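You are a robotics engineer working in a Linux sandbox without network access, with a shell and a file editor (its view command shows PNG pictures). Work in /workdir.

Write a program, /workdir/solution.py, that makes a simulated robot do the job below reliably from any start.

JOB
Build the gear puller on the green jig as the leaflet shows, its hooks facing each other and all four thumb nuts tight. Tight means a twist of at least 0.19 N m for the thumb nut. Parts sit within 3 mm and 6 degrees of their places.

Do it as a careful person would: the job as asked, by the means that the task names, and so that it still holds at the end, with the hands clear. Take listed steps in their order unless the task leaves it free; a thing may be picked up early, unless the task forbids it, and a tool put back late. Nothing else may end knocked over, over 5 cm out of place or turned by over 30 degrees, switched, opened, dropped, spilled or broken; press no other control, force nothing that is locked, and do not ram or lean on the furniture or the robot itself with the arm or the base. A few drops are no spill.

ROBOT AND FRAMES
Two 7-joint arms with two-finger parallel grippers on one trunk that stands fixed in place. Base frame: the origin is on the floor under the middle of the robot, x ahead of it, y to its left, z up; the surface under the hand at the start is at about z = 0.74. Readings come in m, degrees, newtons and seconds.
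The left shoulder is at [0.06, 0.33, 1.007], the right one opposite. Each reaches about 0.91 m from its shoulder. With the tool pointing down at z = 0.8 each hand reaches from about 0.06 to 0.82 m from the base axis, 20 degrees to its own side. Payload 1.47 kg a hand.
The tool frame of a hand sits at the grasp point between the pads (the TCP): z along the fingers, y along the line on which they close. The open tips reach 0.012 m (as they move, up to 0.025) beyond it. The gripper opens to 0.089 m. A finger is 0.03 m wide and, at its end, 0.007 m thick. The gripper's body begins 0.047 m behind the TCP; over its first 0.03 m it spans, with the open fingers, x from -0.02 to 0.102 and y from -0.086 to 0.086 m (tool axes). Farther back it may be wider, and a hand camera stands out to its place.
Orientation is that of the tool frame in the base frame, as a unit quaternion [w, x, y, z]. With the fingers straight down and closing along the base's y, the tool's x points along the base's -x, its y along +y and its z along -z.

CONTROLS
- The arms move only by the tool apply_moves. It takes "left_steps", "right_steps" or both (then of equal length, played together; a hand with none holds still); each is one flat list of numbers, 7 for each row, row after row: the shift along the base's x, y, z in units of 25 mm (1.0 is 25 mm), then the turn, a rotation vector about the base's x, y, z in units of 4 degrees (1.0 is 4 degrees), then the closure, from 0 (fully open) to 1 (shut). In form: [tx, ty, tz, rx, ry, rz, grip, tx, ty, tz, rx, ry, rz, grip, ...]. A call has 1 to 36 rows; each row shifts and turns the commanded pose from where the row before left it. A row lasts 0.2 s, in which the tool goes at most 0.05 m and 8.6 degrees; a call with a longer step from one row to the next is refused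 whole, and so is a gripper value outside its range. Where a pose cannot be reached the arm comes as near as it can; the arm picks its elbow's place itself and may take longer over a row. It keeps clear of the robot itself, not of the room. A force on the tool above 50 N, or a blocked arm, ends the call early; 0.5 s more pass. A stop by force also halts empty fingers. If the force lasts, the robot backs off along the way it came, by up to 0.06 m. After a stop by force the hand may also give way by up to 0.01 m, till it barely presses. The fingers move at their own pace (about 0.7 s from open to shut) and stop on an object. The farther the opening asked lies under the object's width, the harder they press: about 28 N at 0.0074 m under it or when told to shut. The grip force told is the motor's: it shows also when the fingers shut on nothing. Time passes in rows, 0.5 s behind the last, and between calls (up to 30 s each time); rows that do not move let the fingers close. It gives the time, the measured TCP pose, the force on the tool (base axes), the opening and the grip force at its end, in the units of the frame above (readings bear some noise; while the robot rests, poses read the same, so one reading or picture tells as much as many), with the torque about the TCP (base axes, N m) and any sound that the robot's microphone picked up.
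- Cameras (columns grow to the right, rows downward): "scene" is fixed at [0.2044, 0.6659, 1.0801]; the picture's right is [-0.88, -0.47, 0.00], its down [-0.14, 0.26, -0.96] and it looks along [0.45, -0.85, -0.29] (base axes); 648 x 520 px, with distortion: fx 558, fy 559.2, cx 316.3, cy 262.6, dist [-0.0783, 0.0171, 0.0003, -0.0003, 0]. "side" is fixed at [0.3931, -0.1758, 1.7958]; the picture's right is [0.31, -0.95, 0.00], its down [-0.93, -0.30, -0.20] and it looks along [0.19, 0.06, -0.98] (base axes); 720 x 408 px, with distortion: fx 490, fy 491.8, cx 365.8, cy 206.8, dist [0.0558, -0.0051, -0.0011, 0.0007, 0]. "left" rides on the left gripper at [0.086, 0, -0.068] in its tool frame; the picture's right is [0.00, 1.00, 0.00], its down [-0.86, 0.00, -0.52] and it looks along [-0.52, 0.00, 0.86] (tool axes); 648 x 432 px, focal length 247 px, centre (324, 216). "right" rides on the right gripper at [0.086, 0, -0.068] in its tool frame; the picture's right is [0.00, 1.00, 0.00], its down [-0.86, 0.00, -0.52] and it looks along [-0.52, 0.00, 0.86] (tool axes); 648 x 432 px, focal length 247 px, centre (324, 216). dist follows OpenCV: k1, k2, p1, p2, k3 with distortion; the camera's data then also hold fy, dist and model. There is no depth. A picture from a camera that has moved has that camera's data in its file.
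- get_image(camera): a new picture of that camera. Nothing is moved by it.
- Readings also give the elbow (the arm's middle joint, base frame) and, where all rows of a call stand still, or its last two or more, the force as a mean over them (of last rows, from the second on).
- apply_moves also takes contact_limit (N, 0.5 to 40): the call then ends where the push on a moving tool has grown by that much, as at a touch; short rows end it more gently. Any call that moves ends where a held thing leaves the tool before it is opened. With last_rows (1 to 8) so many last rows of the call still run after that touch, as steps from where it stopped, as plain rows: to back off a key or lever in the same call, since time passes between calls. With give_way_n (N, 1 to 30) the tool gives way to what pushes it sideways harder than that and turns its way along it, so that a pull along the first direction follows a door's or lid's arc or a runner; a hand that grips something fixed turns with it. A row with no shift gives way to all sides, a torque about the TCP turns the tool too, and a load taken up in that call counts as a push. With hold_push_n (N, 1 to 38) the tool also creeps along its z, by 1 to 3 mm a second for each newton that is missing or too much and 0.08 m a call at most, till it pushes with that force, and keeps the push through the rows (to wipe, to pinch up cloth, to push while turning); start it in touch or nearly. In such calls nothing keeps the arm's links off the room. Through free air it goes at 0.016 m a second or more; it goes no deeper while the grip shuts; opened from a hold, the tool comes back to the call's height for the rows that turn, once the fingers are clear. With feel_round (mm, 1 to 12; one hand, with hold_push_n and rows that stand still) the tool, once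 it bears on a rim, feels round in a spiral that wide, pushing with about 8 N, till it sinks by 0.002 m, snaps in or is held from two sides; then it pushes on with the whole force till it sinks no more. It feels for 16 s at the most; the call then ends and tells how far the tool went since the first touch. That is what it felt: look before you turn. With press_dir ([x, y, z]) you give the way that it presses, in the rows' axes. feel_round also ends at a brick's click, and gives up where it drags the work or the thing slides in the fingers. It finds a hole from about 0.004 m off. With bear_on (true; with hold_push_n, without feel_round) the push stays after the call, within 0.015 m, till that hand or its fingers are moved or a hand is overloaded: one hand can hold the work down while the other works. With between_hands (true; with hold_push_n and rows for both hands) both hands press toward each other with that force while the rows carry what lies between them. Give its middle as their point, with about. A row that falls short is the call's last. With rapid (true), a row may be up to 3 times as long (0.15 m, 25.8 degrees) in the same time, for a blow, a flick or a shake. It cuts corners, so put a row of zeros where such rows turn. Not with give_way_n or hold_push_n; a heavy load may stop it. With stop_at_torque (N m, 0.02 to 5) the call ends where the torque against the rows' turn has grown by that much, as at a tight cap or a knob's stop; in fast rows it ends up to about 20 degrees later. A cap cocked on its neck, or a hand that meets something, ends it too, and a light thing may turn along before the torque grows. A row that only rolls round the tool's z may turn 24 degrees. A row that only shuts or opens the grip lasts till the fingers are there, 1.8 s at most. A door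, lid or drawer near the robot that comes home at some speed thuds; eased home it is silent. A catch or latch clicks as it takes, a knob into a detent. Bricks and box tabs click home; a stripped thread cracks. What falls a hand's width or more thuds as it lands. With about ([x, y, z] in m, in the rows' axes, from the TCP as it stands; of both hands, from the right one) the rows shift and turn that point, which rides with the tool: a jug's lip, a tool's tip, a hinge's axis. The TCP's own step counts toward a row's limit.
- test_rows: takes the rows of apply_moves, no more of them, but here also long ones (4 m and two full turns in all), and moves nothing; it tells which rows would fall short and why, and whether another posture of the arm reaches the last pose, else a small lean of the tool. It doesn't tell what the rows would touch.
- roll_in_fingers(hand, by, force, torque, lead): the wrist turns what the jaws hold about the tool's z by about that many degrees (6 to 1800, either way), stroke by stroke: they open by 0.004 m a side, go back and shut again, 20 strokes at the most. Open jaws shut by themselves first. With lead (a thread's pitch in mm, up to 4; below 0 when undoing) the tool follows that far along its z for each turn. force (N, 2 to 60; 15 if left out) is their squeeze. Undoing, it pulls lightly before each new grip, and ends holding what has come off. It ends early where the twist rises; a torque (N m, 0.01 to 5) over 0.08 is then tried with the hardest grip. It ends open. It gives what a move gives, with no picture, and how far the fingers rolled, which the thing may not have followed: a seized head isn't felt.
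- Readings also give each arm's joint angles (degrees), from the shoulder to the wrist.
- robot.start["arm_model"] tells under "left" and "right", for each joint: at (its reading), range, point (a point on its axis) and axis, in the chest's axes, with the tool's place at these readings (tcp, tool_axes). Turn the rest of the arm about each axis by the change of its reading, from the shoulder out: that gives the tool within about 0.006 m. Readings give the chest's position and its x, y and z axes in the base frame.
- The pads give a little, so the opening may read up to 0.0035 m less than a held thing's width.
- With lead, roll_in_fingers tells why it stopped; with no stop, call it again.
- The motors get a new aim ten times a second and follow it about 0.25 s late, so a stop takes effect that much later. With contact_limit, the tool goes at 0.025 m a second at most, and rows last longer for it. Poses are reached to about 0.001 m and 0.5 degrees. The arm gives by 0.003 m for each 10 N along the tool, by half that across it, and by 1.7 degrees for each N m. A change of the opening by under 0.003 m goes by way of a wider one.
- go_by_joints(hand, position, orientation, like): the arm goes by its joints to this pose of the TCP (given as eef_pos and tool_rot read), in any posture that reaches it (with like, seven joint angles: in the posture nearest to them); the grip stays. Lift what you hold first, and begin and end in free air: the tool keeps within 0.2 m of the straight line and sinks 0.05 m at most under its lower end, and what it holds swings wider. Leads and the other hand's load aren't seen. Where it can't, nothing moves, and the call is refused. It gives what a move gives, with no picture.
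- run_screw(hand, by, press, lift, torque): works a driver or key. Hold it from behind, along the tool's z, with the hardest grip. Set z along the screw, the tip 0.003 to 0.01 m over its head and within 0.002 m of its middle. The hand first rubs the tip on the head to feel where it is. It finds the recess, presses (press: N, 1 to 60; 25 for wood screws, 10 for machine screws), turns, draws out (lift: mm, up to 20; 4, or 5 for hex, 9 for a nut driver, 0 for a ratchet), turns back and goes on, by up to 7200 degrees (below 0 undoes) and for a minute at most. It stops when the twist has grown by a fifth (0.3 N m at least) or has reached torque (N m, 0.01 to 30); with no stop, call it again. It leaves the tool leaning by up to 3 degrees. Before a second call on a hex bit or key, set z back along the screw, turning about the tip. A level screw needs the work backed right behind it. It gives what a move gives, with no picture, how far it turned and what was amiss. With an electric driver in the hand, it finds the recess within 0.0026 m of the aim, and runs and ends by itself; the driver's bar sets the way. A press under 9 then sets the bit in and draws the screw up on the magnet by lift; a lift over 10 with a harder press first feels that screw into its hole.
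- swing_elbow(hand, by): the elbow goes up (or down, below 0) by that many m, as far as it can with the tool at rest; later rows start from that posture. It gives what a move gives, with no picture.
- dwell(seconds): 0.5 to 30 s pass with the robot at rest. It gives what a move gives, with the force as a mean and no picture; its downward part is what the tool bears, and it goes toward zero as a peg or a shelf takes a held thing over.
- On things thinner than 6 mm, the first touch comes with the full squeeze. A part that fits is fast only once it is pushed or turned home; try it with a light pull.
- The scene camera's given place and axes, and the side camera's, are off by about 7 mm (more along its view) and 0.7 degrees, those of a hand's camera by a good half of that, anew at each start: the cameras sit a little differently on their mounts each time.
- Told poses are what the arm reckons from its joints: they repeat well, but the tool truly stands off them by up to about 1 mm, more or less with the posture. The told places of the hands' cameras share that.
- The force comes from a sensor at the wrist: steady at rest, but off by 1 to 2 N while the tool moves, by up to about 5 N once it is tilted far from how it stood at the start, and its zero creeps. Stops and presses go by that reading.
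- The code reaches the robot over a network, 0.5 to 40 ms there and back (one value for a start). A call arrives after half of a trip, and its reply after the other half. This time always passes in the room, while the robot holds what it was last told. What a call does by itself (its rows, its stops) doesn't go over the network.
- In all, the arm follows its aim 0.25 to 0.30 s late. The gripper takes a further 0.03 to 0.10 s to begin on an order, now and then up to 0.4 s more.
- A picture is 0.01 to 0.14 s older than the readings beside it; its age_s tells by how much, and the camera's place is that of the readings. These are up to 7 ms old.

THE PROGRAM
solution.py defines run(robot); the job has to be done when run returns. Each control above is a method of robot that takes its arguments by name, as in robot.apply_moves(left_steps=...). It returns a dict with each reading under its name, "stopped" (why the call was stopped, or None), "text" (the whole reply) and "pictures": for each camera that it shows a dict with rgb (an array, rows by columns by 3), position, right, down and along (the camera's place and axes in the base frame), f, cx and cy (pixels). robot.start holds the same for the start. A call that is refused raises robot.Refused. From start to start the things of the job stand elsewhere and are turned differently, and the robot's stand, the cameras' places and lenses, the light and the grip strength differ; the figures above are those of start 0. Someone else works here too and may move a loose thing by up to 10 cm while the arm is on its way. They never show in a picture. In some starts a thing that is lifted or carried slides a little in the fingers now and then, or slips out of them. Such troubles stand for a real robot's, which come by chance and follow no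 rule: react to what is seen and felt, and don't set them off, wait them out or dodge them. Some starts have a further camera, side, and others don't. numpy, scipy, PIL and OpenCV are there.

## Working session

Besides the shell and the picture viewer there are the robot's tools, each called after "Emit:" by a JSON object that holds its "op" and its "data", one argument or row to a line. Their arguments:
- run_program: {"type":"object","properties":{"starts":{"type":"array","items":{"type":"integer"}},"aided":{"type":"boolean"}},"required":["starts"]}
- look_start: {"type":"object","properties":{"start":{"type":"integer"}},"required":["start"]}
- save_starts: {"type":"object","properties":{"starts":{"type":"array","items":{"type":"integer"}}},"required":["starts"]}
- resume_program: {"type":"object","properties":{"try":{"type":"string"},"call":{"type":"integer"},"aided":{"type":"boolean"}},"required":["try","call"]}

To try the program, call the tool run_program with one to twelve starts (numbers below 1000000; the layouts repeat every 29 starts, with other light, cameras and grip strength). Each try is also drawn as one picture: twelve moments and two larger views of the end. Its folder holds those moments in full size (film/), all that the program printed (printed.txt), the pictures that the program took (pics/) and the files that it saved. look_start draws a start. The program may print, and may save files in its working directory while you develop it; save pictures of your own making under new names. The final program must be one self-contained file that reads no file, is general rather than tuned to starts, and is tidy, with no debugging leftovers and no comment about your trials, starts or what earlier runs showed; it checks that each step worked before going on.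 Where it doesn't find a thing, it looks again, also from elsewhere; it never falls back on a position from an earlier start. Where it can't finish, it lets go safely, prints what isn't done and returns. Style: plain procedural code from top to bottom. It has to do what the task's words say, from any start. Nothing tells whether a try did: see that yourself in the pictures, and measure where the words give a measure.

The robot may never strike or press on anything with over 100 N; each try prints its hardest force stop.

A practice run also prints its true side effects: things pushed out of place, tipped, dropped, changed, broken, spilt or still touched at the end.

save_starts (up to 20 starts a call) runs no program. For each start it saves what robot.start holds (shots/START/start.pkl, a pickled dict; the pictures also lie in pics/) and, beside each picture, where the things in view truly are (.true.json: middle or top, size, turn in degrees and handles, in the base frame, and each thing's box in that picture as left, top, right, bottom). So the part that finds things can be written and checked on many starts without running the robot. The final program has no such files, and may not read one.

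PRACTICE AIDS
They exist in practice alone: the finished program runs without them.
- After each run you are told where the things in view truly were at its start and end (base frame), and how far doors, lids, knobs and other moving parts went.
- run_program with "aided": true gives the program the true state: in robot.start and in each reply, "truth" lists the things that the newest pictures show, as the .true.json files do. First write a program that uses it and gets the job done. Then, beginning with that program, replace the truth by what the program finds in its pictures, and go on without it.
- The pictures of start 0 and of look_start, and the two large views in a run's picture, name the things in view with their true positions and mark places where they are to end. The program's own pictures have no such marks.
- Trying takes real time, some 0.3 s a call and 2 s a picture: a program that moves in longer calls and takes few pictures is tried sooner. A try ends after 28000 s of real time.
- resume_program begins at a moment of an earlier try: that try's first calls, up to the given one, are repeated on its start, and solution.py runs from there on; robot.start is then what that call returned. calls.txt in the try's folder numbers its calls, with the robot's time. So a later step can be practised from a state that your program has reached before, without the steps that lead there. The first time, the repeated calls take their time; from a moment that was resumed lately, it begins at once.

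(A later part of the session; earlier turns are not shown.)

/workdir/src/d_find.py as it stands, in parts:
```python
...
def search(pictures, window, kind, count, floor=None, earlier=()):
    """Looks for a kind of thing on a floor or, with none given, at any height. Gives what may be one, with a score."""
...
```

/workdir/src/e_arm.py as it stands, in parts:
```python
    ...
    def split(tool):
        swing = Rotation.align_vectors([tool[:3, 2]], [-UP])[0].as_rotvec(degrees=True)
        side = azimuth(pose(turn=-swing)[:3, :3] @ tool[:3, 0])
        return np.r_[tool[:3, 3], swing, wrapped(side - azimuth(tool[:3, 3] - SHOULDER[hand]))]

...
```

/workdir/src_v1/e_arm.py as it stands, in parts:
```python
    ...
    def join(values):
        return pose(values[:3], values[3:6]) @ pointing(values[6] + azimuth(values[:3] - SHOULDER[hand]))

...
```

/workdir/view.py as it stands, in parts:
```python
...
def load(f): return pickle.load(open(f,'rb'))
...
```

```bash
cd /workdir; ls runs/030_start137 runs/030_start137/film | head -40; cat runs/030_start137/printed.txt; tail -c 2500 runs/030_start137/calls.txt
```

```text
runs/030_start137:
calls.txt
film
film.png
pics
printed.txt
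solution.py

runs/030_start137/film:
00_0s.png
01_39s.png
02_102s.png
03_146s.png
04_226s.png
05_355s.png
06_491s.png
07_757s.png
08_887s.png
09_1037s.png
10_1284s.png
11_1480s.png
Not done: the full twist wasn't felt on 1 of the nuts.
s
680 1289.3 s apply_moves
681 1292.6 s apply_moves
682 1293.6 s apply_moves
683 1297.2 s apply_moves
684 1298.4 s apply_moves
685 1301.8 s apply_moves
686 1302.7 s apply_moves
687 1306.1 s apply_moves
688 1307.1 s apply_moves
689 1310.5 s apply_moves
690 1311.5 s apply_moves
691 1314.8 s apply_moves
692 1315.8 s apply_moves
693 1319.3 s apply_moves
694 1320.3 s apply_moves
695 1322.0 s apply_moves
696 1323.0 s apply_moves
697 1323.8 s apply_moves
698 1325.0 s apply_moves
699 1326.9 s apply_moves
700 1327.9 s apply_moves
701 1328.7 s apply_moves
702 1329.6 s apply_moves
703 1335.2 s apply_moves
704 1336.2 s apply_moves
705 1337.4 s apply_moves
706 1338.3 s apply_moves
707 1343.5 s apply_moves
708 1344.5 s apply_moves
709 1345.5 s apply_moves
710 1346.5 s apply_moves
711 1351.6 s apply_moves
712 1352.6 s apply_moves
713 1353.6 s apply_moves
714 1354.6 s apply_moves
715 1359.3 s apply_moves
716 1360.8 s apply_moves
717 1361.8 s apply_moves
718 1363.2 s apply_moves
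719 1367.6 s apply_moves
720 1368.6 s apply_moves
721 1369.5 s apply_moves
722 1370.5 s apply_moves
723 1374.9 s apply_moves
724 1375.9 s apply_moves
725 1377.0 s apply_moves
726 1378.0 s apply_moves
727 1382.4 s apply_moves
728 1383.4 s apply_moves
729 1384.3 s apply_moves
730 1385.3 s apply_moves
731 1389.7 s apply_moves
732 1391.1 s apply_moves
733 1392.1 s apply_moves
734 1393.0 s apply_moves
735 1397.8 s apply_moves
736 1399.2 s apply_moves
737 1400.2 s apply_moves
738 1401.4 s apply_moves
739 1406.2 s apply_moves
740 1407.5 s apply_moves
741 1408.5 s apply_moves
742 1409.5 s apply_moves
743 1412.9 s apply_moves
744 1413.9 s apply_moves
745 1414.7 s apply_moves
746 1415.7 s apply_moves
747 1420.0 s apply_moves
748 1421.0 s apply_moves
749 1422.0 s apply_moves
750 1423.2 s apply_moves
751 1428.0 s apply_moves
752 1428.9 s apply_moves
753 1429.9 s apply_moves
754 1431.1 s apply_moves
755 1435.9 s apply_moves
756 1436.8 s apply_moves
757 1437.8 s apply_moves
758 1438.8 s apply_moves
759 1443.6 s apply_moves
760 1444.5 s apply_moves
761 1445.5 s apply_moves
762 1446.5 s apply_moves
763 1450.9 s apply_moves
764 1451.9 s apply_moves
765 1452.8 s apply_moves
766 1453.8 s apply_moves
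767 1458.6 s apply_moves
768 1459.6 s apply_moves
769 1460.5 s apply_moves
770 1461.5 s apply_moves
771 1466.7 s apply_moves
772 1467.7 s apply_moves
773 1468.7 s apply_moves
774 1469.7 s apply_moves
775 1473.4 s apply_moves
776 1474.4 s apply_moves
777 1475.8 s apply_moves
778 1475.8 s get_image
779 1479.8 s apply_moves
```

View /workdir/runs/030_start137/film.png

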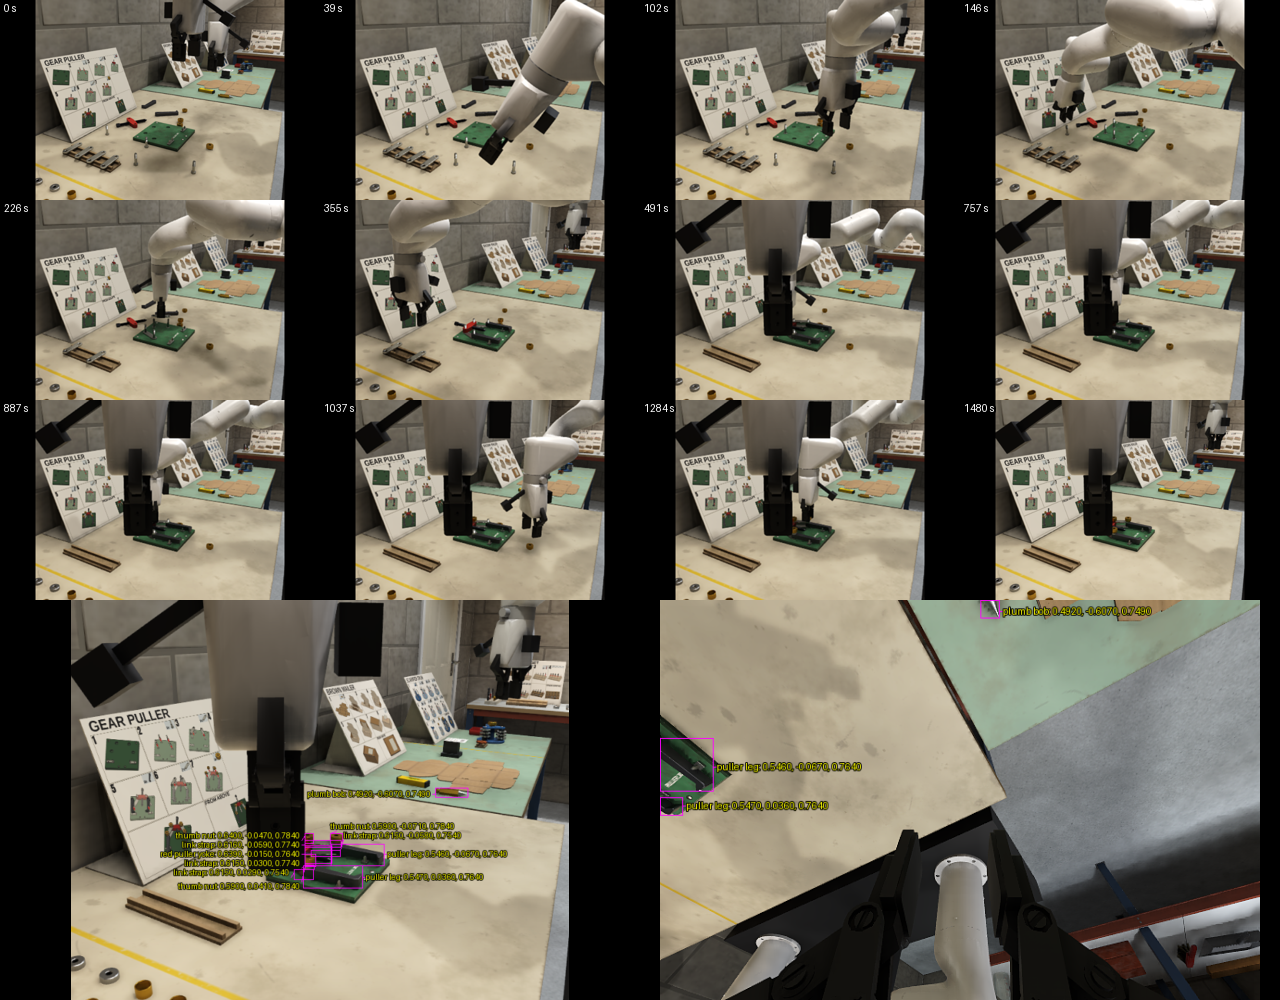

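```bash
cd /workdir && python3 - <<'EOF'
import glob, cv2, numpy as np
tiles=[]
for s in range(136,148):
    fs=sorted(glob.glob(f'runs/030_start{s}/pics/*.png'))
    im=cv2.imread(fs[-1]); im=cv2.resize(im,(486,324),interpolation=cv2.INTER_AREA)
    im=(255*(im/255.)**0.65).astype(np.uint8)
    cv2.putText(im,f'{s} ({len(fs)} pics)',(5,20),0,.6,(0,255,255),2); tiles.append(im)
cv2.imwrite('pics/end030.png',np.vstack([np.hstack(tiles[i:i+3]) for i in range(0,12,3)]))
EOF
python3 - <<'EOF'
import glob,re,numpy as np
for d in sorted(glob.glob('/workdir/runs/02[023]_start*')):
    F={'l':[],'r':[]}; T=[]
    for l in open(d+'/log.txt'):
        m=re.search(r'\. ([lr]) rows.* op ([\d.]+) ([\d.]+)',l)
        if m and 20<float(m[2])<25 or m and 6<float(m[2])<9: 
            if float(m[3])>10: F[m[1]].append(float(m[3]))
        m=re.search(r'tighten ([\d.]+) (\S+) (\w+)',l)
        if m: T.append(({'0.13':'s','0.26':'f','0.19':'t'}[m[1]]).upper() if m[3]=='True' else {'0.13':'s','0.26':'f','0.19':'t'}[m[1]])
    print(d[-12:], *['%s %.1f'%(k,np.median(v)) for k,v in F.items() if v], re.sub(r'(.)\1{2,}',lambda m:m[1]+str(len(m[0])),''.join(T)))
EOF
```

```text
020_start100 l 28.0 r 27.9 SffFFSFFSfFfFSFF
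020_start101 l 26.8 Traceback (most recent call last):
  File "<stdin>", line 9, in <module>
KeyError: '0.195'
```

View /workdir/pics/end030.png

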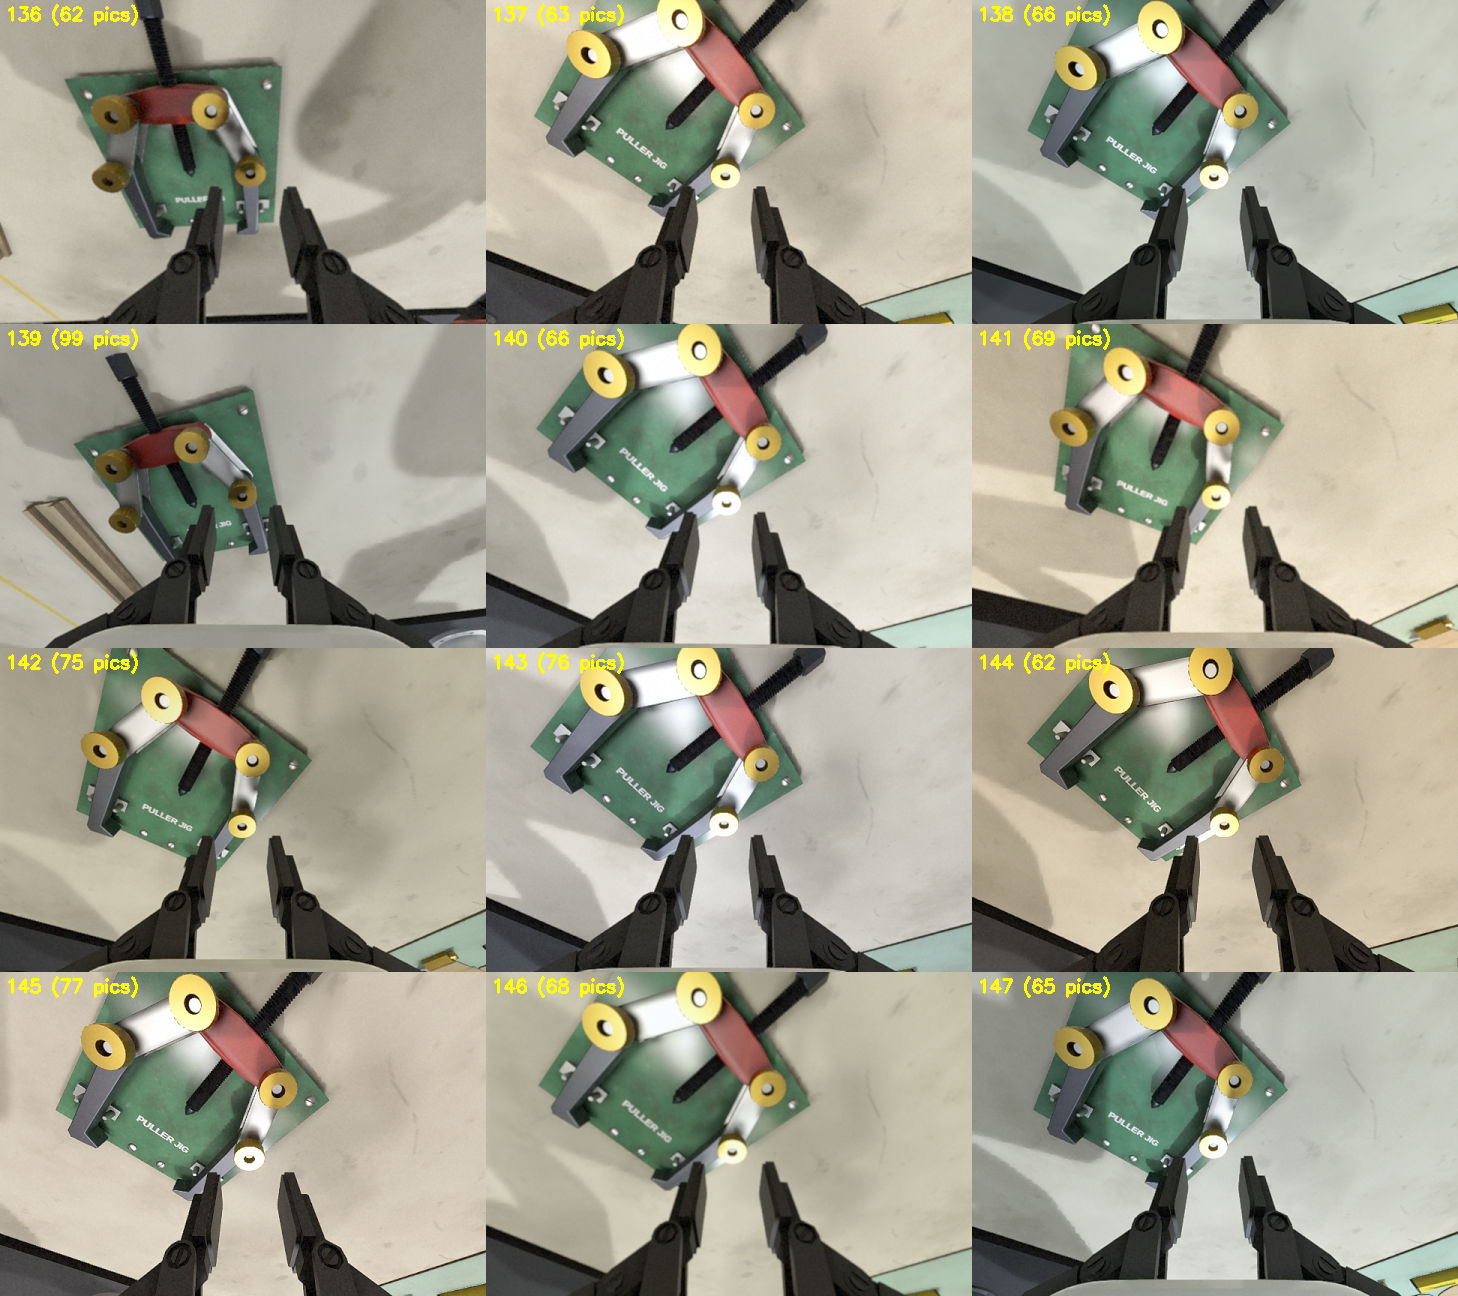

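```bash
cd /workdir && python3 - <<'EOF'
import glob,re,numpy as np
for d in sorted(glob.glob('/workdir/runs/02[023]_start*')):
    F={'l':[],'r':[]}; T=[]
    for l in open(d+'/log.txt'):
        m=re.search(r'\. ([lr]) rows.* op ([\d.]+) ([\d.]+)',l)
        if m and (20<float(m[2])<25 or 6<float(m[2])<9): 
            if float(m[3])>10: F[m[1]].append(float(m[3]))
        m=re.search(r'tighten ([\d.]+) (\S+) (\w+)',l)
        if m:
            c={'0.13':'s','0.26':'f'}.get(m[1],'t'); T.append(c.upper() if m[3]=='True' else c)
    print(d[-12:], *['%s %.1f'%(k,np.median(v)) for k,v in F.items() if v], re.sub(r'(.)\1{2,}',lambda m:m[1]+str(len(m[0])),''.join(T)))
EOF
cat exp_nut.py | head -60; cat exp_weak.py | head -50
```

```text
020_start100 l 28.0 r 27.9 SffFFSFFSfFfFSFF
020_start101 l 26.8 
020_start102 l 27.9 r 27.9 SFFSf9TSffFf6TSffFfF
020_start103 l 19.9 r 19.9 Sf9Ts12Sf9TSf9TSf9t12
020_start104 l 27.9 r 27.9 Sf9TSf9tTSf9TSf9T
020_start105 l 27.6 r 27.9 Sf6FfFSFfFSf5FfFSfFF
020_start106 l 19.9 r 19.9 Sf9TSf4Ff4TSf9t10TSf9ttT
020_start107 l 27.9 r 27.9 Sf6FFSFFSfFffFSfFfF
020_start108 l 27.9 r 27.9 SffFffFSf9TSFFsSf4FF
020_start109 l 27.9 r 27.9 Sf9TSf9tTSf3Ff3FSf9T
020_start110 l 22.9 Sf5Ff3TSf3Ff5TSf9tTSf9tT
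020_start111 l 27.8 r 27.9 SFFSFFSFFSFF
022_start112 l 25.1 r 24.9 Sf15TSf15tTSf9TSf4FF
022_start113 l 28.0 r 27.9 SFFssSFFSFFssSFF
022_start114 l 27.9 r 28.0 Sf9TSf3Ff4FSf9TSf9tT
022_start115 l 23.9 r 23.9 Sf15TSf3Ff4FSffFFSf11Ff3T
022_start116 l 28.0 r 27.9 SFfFSffFfFSfFffFSFf7F
022_start117 l 27.9 r 27.9 Sf5Ff3TSf9TSf9TSf9t6T
022_start118 l 27.9 r 27.9 SFFSffFfFSf9TSFf3F
022_start119 l 27.9 r 27.8 SfFfFSf9TSFFSfFF
022_start120 l 27.9 r 27.9 Sf9TSf9TSf9TSf9T
022_start121 l 20.8 r 20.9 sSfFFsSFFSf7FffFSf15T
022_start122 l 22.8 r 22.9 Sf15ttTSf15t20
022_start123 l 27.8 r 27.9 Sf9TSf9TSFfFSf9T
023_start124 l 27.9 r 27.9 Sf9Ts3Sf9TSf7FfTSfFF
023_start125 l 27.9 r 28.0 SFFsSfFf3FSf9TSFF
023_start126 l 23.8 r 24.0 SffFfFSf15TSffFfFSfFF
023_start127 l 23.9 r 23.9 Sf11Ff3TSf6Ff3FSf15tTSf3Ff10F
023_start128 l 27.9 r 27.9 sSffFfFSf6FfFSf8FTsSfFfF
023_start129 l 23.9 r 23.9 Sf14FTSf15TSf3Ff4FSf3Ff11T
023_start130 l 23.9 
023_start131 l 27.9 r 27.9 Sf7FfTSf9TSf9TSf9T
023_start132 l 23.9 r 23.9 Sf9Ff3FSf15TSf15TSf15tT
023_start133 l 27.9 r 27.9 SfFfFSf9TSf5FfFSFf8T
023_start134 l 28.0 r 27.9 Sf7FfTSf9TSf4FfFSfFF
023_start135 l 27.9 r 27.9 SFFSfFFSfFFSFfF


def run(robot):
    job = {"robot": robot, "reading": robot.start, "grip": dict.fromkeys(HANDS, 0.0), "mount": dict.fromkeys(HANDS, MOUNT)}
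    hand = "left"
    def go(turn, dz, grip, lead_rows=0, per=24, **opt):
        n = max(1, int(np.ceil(abs(turn) / per)))
        job["grip"][hand] = grip
        rows = still(lead_rows) + [(np.array([0, 0, dz / n]), np.array([0, 0, turn / n]))] * n
        return send(job, hand, rows, **opt)
    def truth(T=None):
        T = T or job["reading"].get("truth") or []
        log(job, "   truth", [(t["name"][-4:], t["yaw"], t["centre"][2]) for t in T if abs(t["centre"][0] - .64) < .005 and abs(t["centre"][1] - .017) < .005])
    closed, opened = 1 - 0.0195 / WIDE_OPEN, 1 - 0.030 / WIDE_OPEN
    go(0, 0, opened)
    go(168, 0, opened)
    for k in range(10):
        go(0, 0, closed)
        stopped = go(-336, -0.0011, closed, stop_at_torque=0.08)
        truth()
        if stopped:
            break
        go(0, 0, opened)
        go(336, 0, opened)
    take_picture(job, hand)
    truth(job["truth"])
    for limit in (0.12, 0.18, 0.22, 0.25, 0.28, 0.31, 0.35, 0.45):
        go(0, 0, opened)
        go(20, 0, opened)
        go(0, 0, 1.0)
        log(job, "LIMIT", limit)
        go(-60, 0, 1.0, per=3, stop_at_torque=limit)
        log(job, job["reading"]["stopped"])
        truth()
        take_picture(job, hand)
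        truth(job["truth"])
    go(0, 0, opened)
    for per in (8, 24):
        go(120, 0, opened)
        go(0, 0, 1.0)
        go(-120, 0, 1.0, per=per, stop_at_torque=0.45)
        go(0, 0, opened)
        take_picture(job, hand)
        truth(job["truth"])
    job["reading"] = robot.roll_in_fingers(hand=hand, by=90, torque=0.6, force=60)
    log_reply(job, hand, "roll")
    take_picture(job, hand)
    truth(job["truth"])
    go(0, 0.04, opened)
    take_picture(job, hand)

def run(robot):
    job = {"robot": robot, "reading": robot.start, "grip": {"left": 0.0, "right": 1.0}, "mount": dict.fromkeys(HANDS, MOUNT)}
    job["aim"] = {hand: tool_of(job, hand) for hand in HANDS}
    hand = "right"; t0 = tool_of(job, hand); axis = t0[:3, 3].copy()
    stroke = {"hand": hand, "axis": axis, "start": swung(raised(t0, 0.001), axis, 100), "angle": 300, "pace": 24, "high": 0}
    def trial(goal, pace, span=30):
        pre = regrip(job, stroke, 100); free = job["reading"]["right_moment"][2] - pre; c = job["reading"]["clock"]
        got = twist(job, stroke, 100 + span, pace, stop_at_torque=round(goal - pre, 3))
        log(job, "TRIAL", goal, pace, "pre", pre, got, "dt", job["reading"]["clock"] - c, "end M", job["reading"]["right_moment"][2] - free, (job["reading"]["stopped"] or "")[:17], nut_truth(job, stroke))
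    log(job, "START", nut_truth(job, stroke))
    for goal in (0.12, 0.14, 0.16, 0.17, 0.18, 0.19, 0.2): trial(goal, 2, 20)
    for pace in (1, 4, 8, 16, 24):
        for goal in (0.17, 0.19, 0.21): trial(goal, pace, max(12, 4 * pace))
    for tq in (0.19, 0.2, 0.22):
        job["reading"] = robot.roll_in_fingers(hand=hand, by=40, torque=tq, force=60)
        log_reply(job, hand, "roll"); log(job, "ROLL", tq, job["reading"]["stopped"], nut_truth(job, stroke))
    job["aim"][hand] = tool_of(job, hand); let_go(job, hand, 0.035)
```

```bash
cd /workdir && ls runs/030_start139/pics | head -5; cat $(ls runs/030_start139/pics/*.json | sed -n 20p); echo; head -3 runs/030_start139/calls.txt; cat > searches.py <<'EOF'
import glob, json, sys, numpy as np
for d in sorted(glob.glob(f'/workdir/runs/{sys.argv[1]}_start*')):
    calls=[l.split() for l in open(d+'/calls.txt') if l[0].isdigit()]
    shots=[(int(c[0]),float(c[1])) for c in calls if c[3]=='get_image']
    fs=sorted(f for f in glob.glob(d+'/pics/*.json') if 'true' not in f); fs=fs[len(fs)-len(shots):]
    P=np.array([json.load(open(f))['position'] for f in fs]); out=[]; k=12
    while k<len(P):
        if P[k,2]>.955:
            j=k
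            while j<len(P) and P[j,2]>.955: j+=1
            out.append('#%d t%.0f %s(%d calls, %d pics at %.2f,%.2f)'%(k,shots[k][1],'',shots[k][0]-shots[k-1][0],j-k,P[k,0]+.07,P[k,1])); k=j
        else: k+=1
    print(d[-8:],len(P),*out,sep=' | ')
EOF
python3 searches.py 030; echo; python3 searches.py 023; for d in runs/023_start*; do echo $d $(grep -E "LOST|MISSED" $d/log.txt | awk '{printf "%d:%s_%s ",$1,$3,$4}'); done
```

```text
000_left.json
000_left.png
000_right.json
000_right.png
000_scene.json
{"position": [0.7405, -0.1091, 1.0211], "right": [-0.0011, -1.0, -0.0035], "down": [-0.9984, 0.0009, 0.056], "along": [-0.056, 0.0036, -0.9984], "f": 247.1, "cx": 324.0, "cy": 216.0, "age_s": 0.021}
1 3.9 s go_by_joints
2 7.5 s go_by_joints
3 9.7 s apply_moves
start136 | 58
start137 | 59
start138 | 62 | #24 t202 (5 calls, 3 pics at 0.58,-0.06) | #39 t343 (4 calls, 2 pics at 0.58,-0.01)
start139 | 95 | #12 t80 (4 calls, 34 pics at 0.49,-0.33) | #52 t325 (4 calls, 3 pics at 0.58,0.09)
start140 | 62 | #52 t614 (12 calls, 3 pics at 0.56,-0.06)
start141 | 65 | #21 t153 (4 calls, 3 pics at 0.67,-0.07)
start142 | 71 | #28 t230 (14 calls, 3 pics at 0.58,-0.28) | #32 t268 (12 calls, 3 pics at 0.57,-0.26)
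start143 | 72 | #22 t193 (12 calls, 6 pics at 0.59,-0.02) | #29 t259 (13 calls, 3 pics at 0.57,0.03) | #54 t484 (14 calls, 3 pics at 0.68,0.23)
start144 | 58
start145 | 73 | #15 t108 (4 calls, 3 pics at 0.57,-0.16) | #24 t169 (4 calls, 3 pics at 0.57,-0.17) | #34 t271 (14 calls, 6 pics at 0.61,-0.17)
start146 | 64 | #15 t108 (5 calls, 3 pics at 0.58,-0.01)
start147 | 61

start124 | 70 | #16 t115 (10 calls, 3 pics at 0.49,0.17) | #29 t258 (14 calls, 3 pics at 0.63,0.10) | #64 t1009 (12 calls, 3 pics at 0.58,-0.20)
start125 | 63 | #18 t125 (5 calls, 3 pics at 0.57,-0.07) | #37 t304 (4 calls, 1 pics at 0.67,-0.07)
start126 | 60 | #18 t130 (4 calls, 3 pics at 0.58,-0.06)
start127 | 65 | #18 t147 (5 calls, 3 pics at 0.57,-0.02) | #24 t199 (4 calls, 3 pics at 0.57,-0.02)
start128 | 73 | #19 t138 (12 calls, 10 pics at 0.59,0.04) | #30 t229 (13 calls, 3 pics at 0.57,-0.02)
start129 | 64 | #46 t436 (4 calls, 3 pics at 0.57,-0.00)
start130 | 373 | #18 t123 (4 calls, 2 pics at 0.63,0.04) | #22 t143 (6 calls, 20 pics at 0.49,-0.33) | #43 t274 (3 calls, 19 pics at 0.49,-0.04) | #63 t375 (3 calls, 13 pics at 0.65,-0.11) | #77 t486 (5 calls, 11 pics at 0.73,-0.22) | #89 t598 (3 calls, 18 pics at 0.73,0.22) | #108 t744 (4 calls, 15 pics at 0.49,-0.22) | #124 t828 (4 calls, 10 pics at 0.81,0.20) | #135 t888 (4 calls, 72 pics at 0.81,-0.11) | #221 t1334 (3 calls, 19 pics at 0.74,-0.09) | #245 t1480 (3 calls, 41 pics at 0.60,0.11) | #287 t1697 (4 calls, 41 pics at 0.61,0.11) | #330 t1912 (4 calls, 41 pics at 0.61,-0.02)
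start131 | 77 | #28 t232 (15 calls, 6 pics at 0.61,-0.01) | #35 t290 (15 calls, 3 pics at 0.58,0.04) | #39 t320 (13 calls, 3 pics at 0.58,0.20) | #49 t421 (12 calls, 3 pics at 0.60,-0.06)
start132 | 63 | #18 t118 (4 calls, 3 pics at 0.58,0.09)
start133 | 60 | #21 t153 (4 calls, 3 pics at 0.63,-0.02)
start134 | 65 | #52 t639 (10 calls, 3 pics at 0.49,-0.11)
start135 | 66 | #60 t784 (11 calls, 3 pics at 0.73,-0.14)
runs/023_start124 108:LOST_bolt 248:LOST_strap 1000:LOST_nut
runs/023_start125
runs/023_start126
runs/023_start127
runs/023_start128 129:LOST_bolt
runs/023_start129 416:MISSED_0
runs/023_start130 187:LOST_strap 712:MISSED_0 1171:MISSED_0
runs/023_start131 214:LOST_strap 313:LOST_strap 412:LOST_left
runs/023_start132
runs/023_start133
runs/023_start134 633:LOST_nut
runs/023_start135 776:LOST_nut
```

```bash
cd /workdir && cmp solution.py final_a.py
```

```text
(no output)
```

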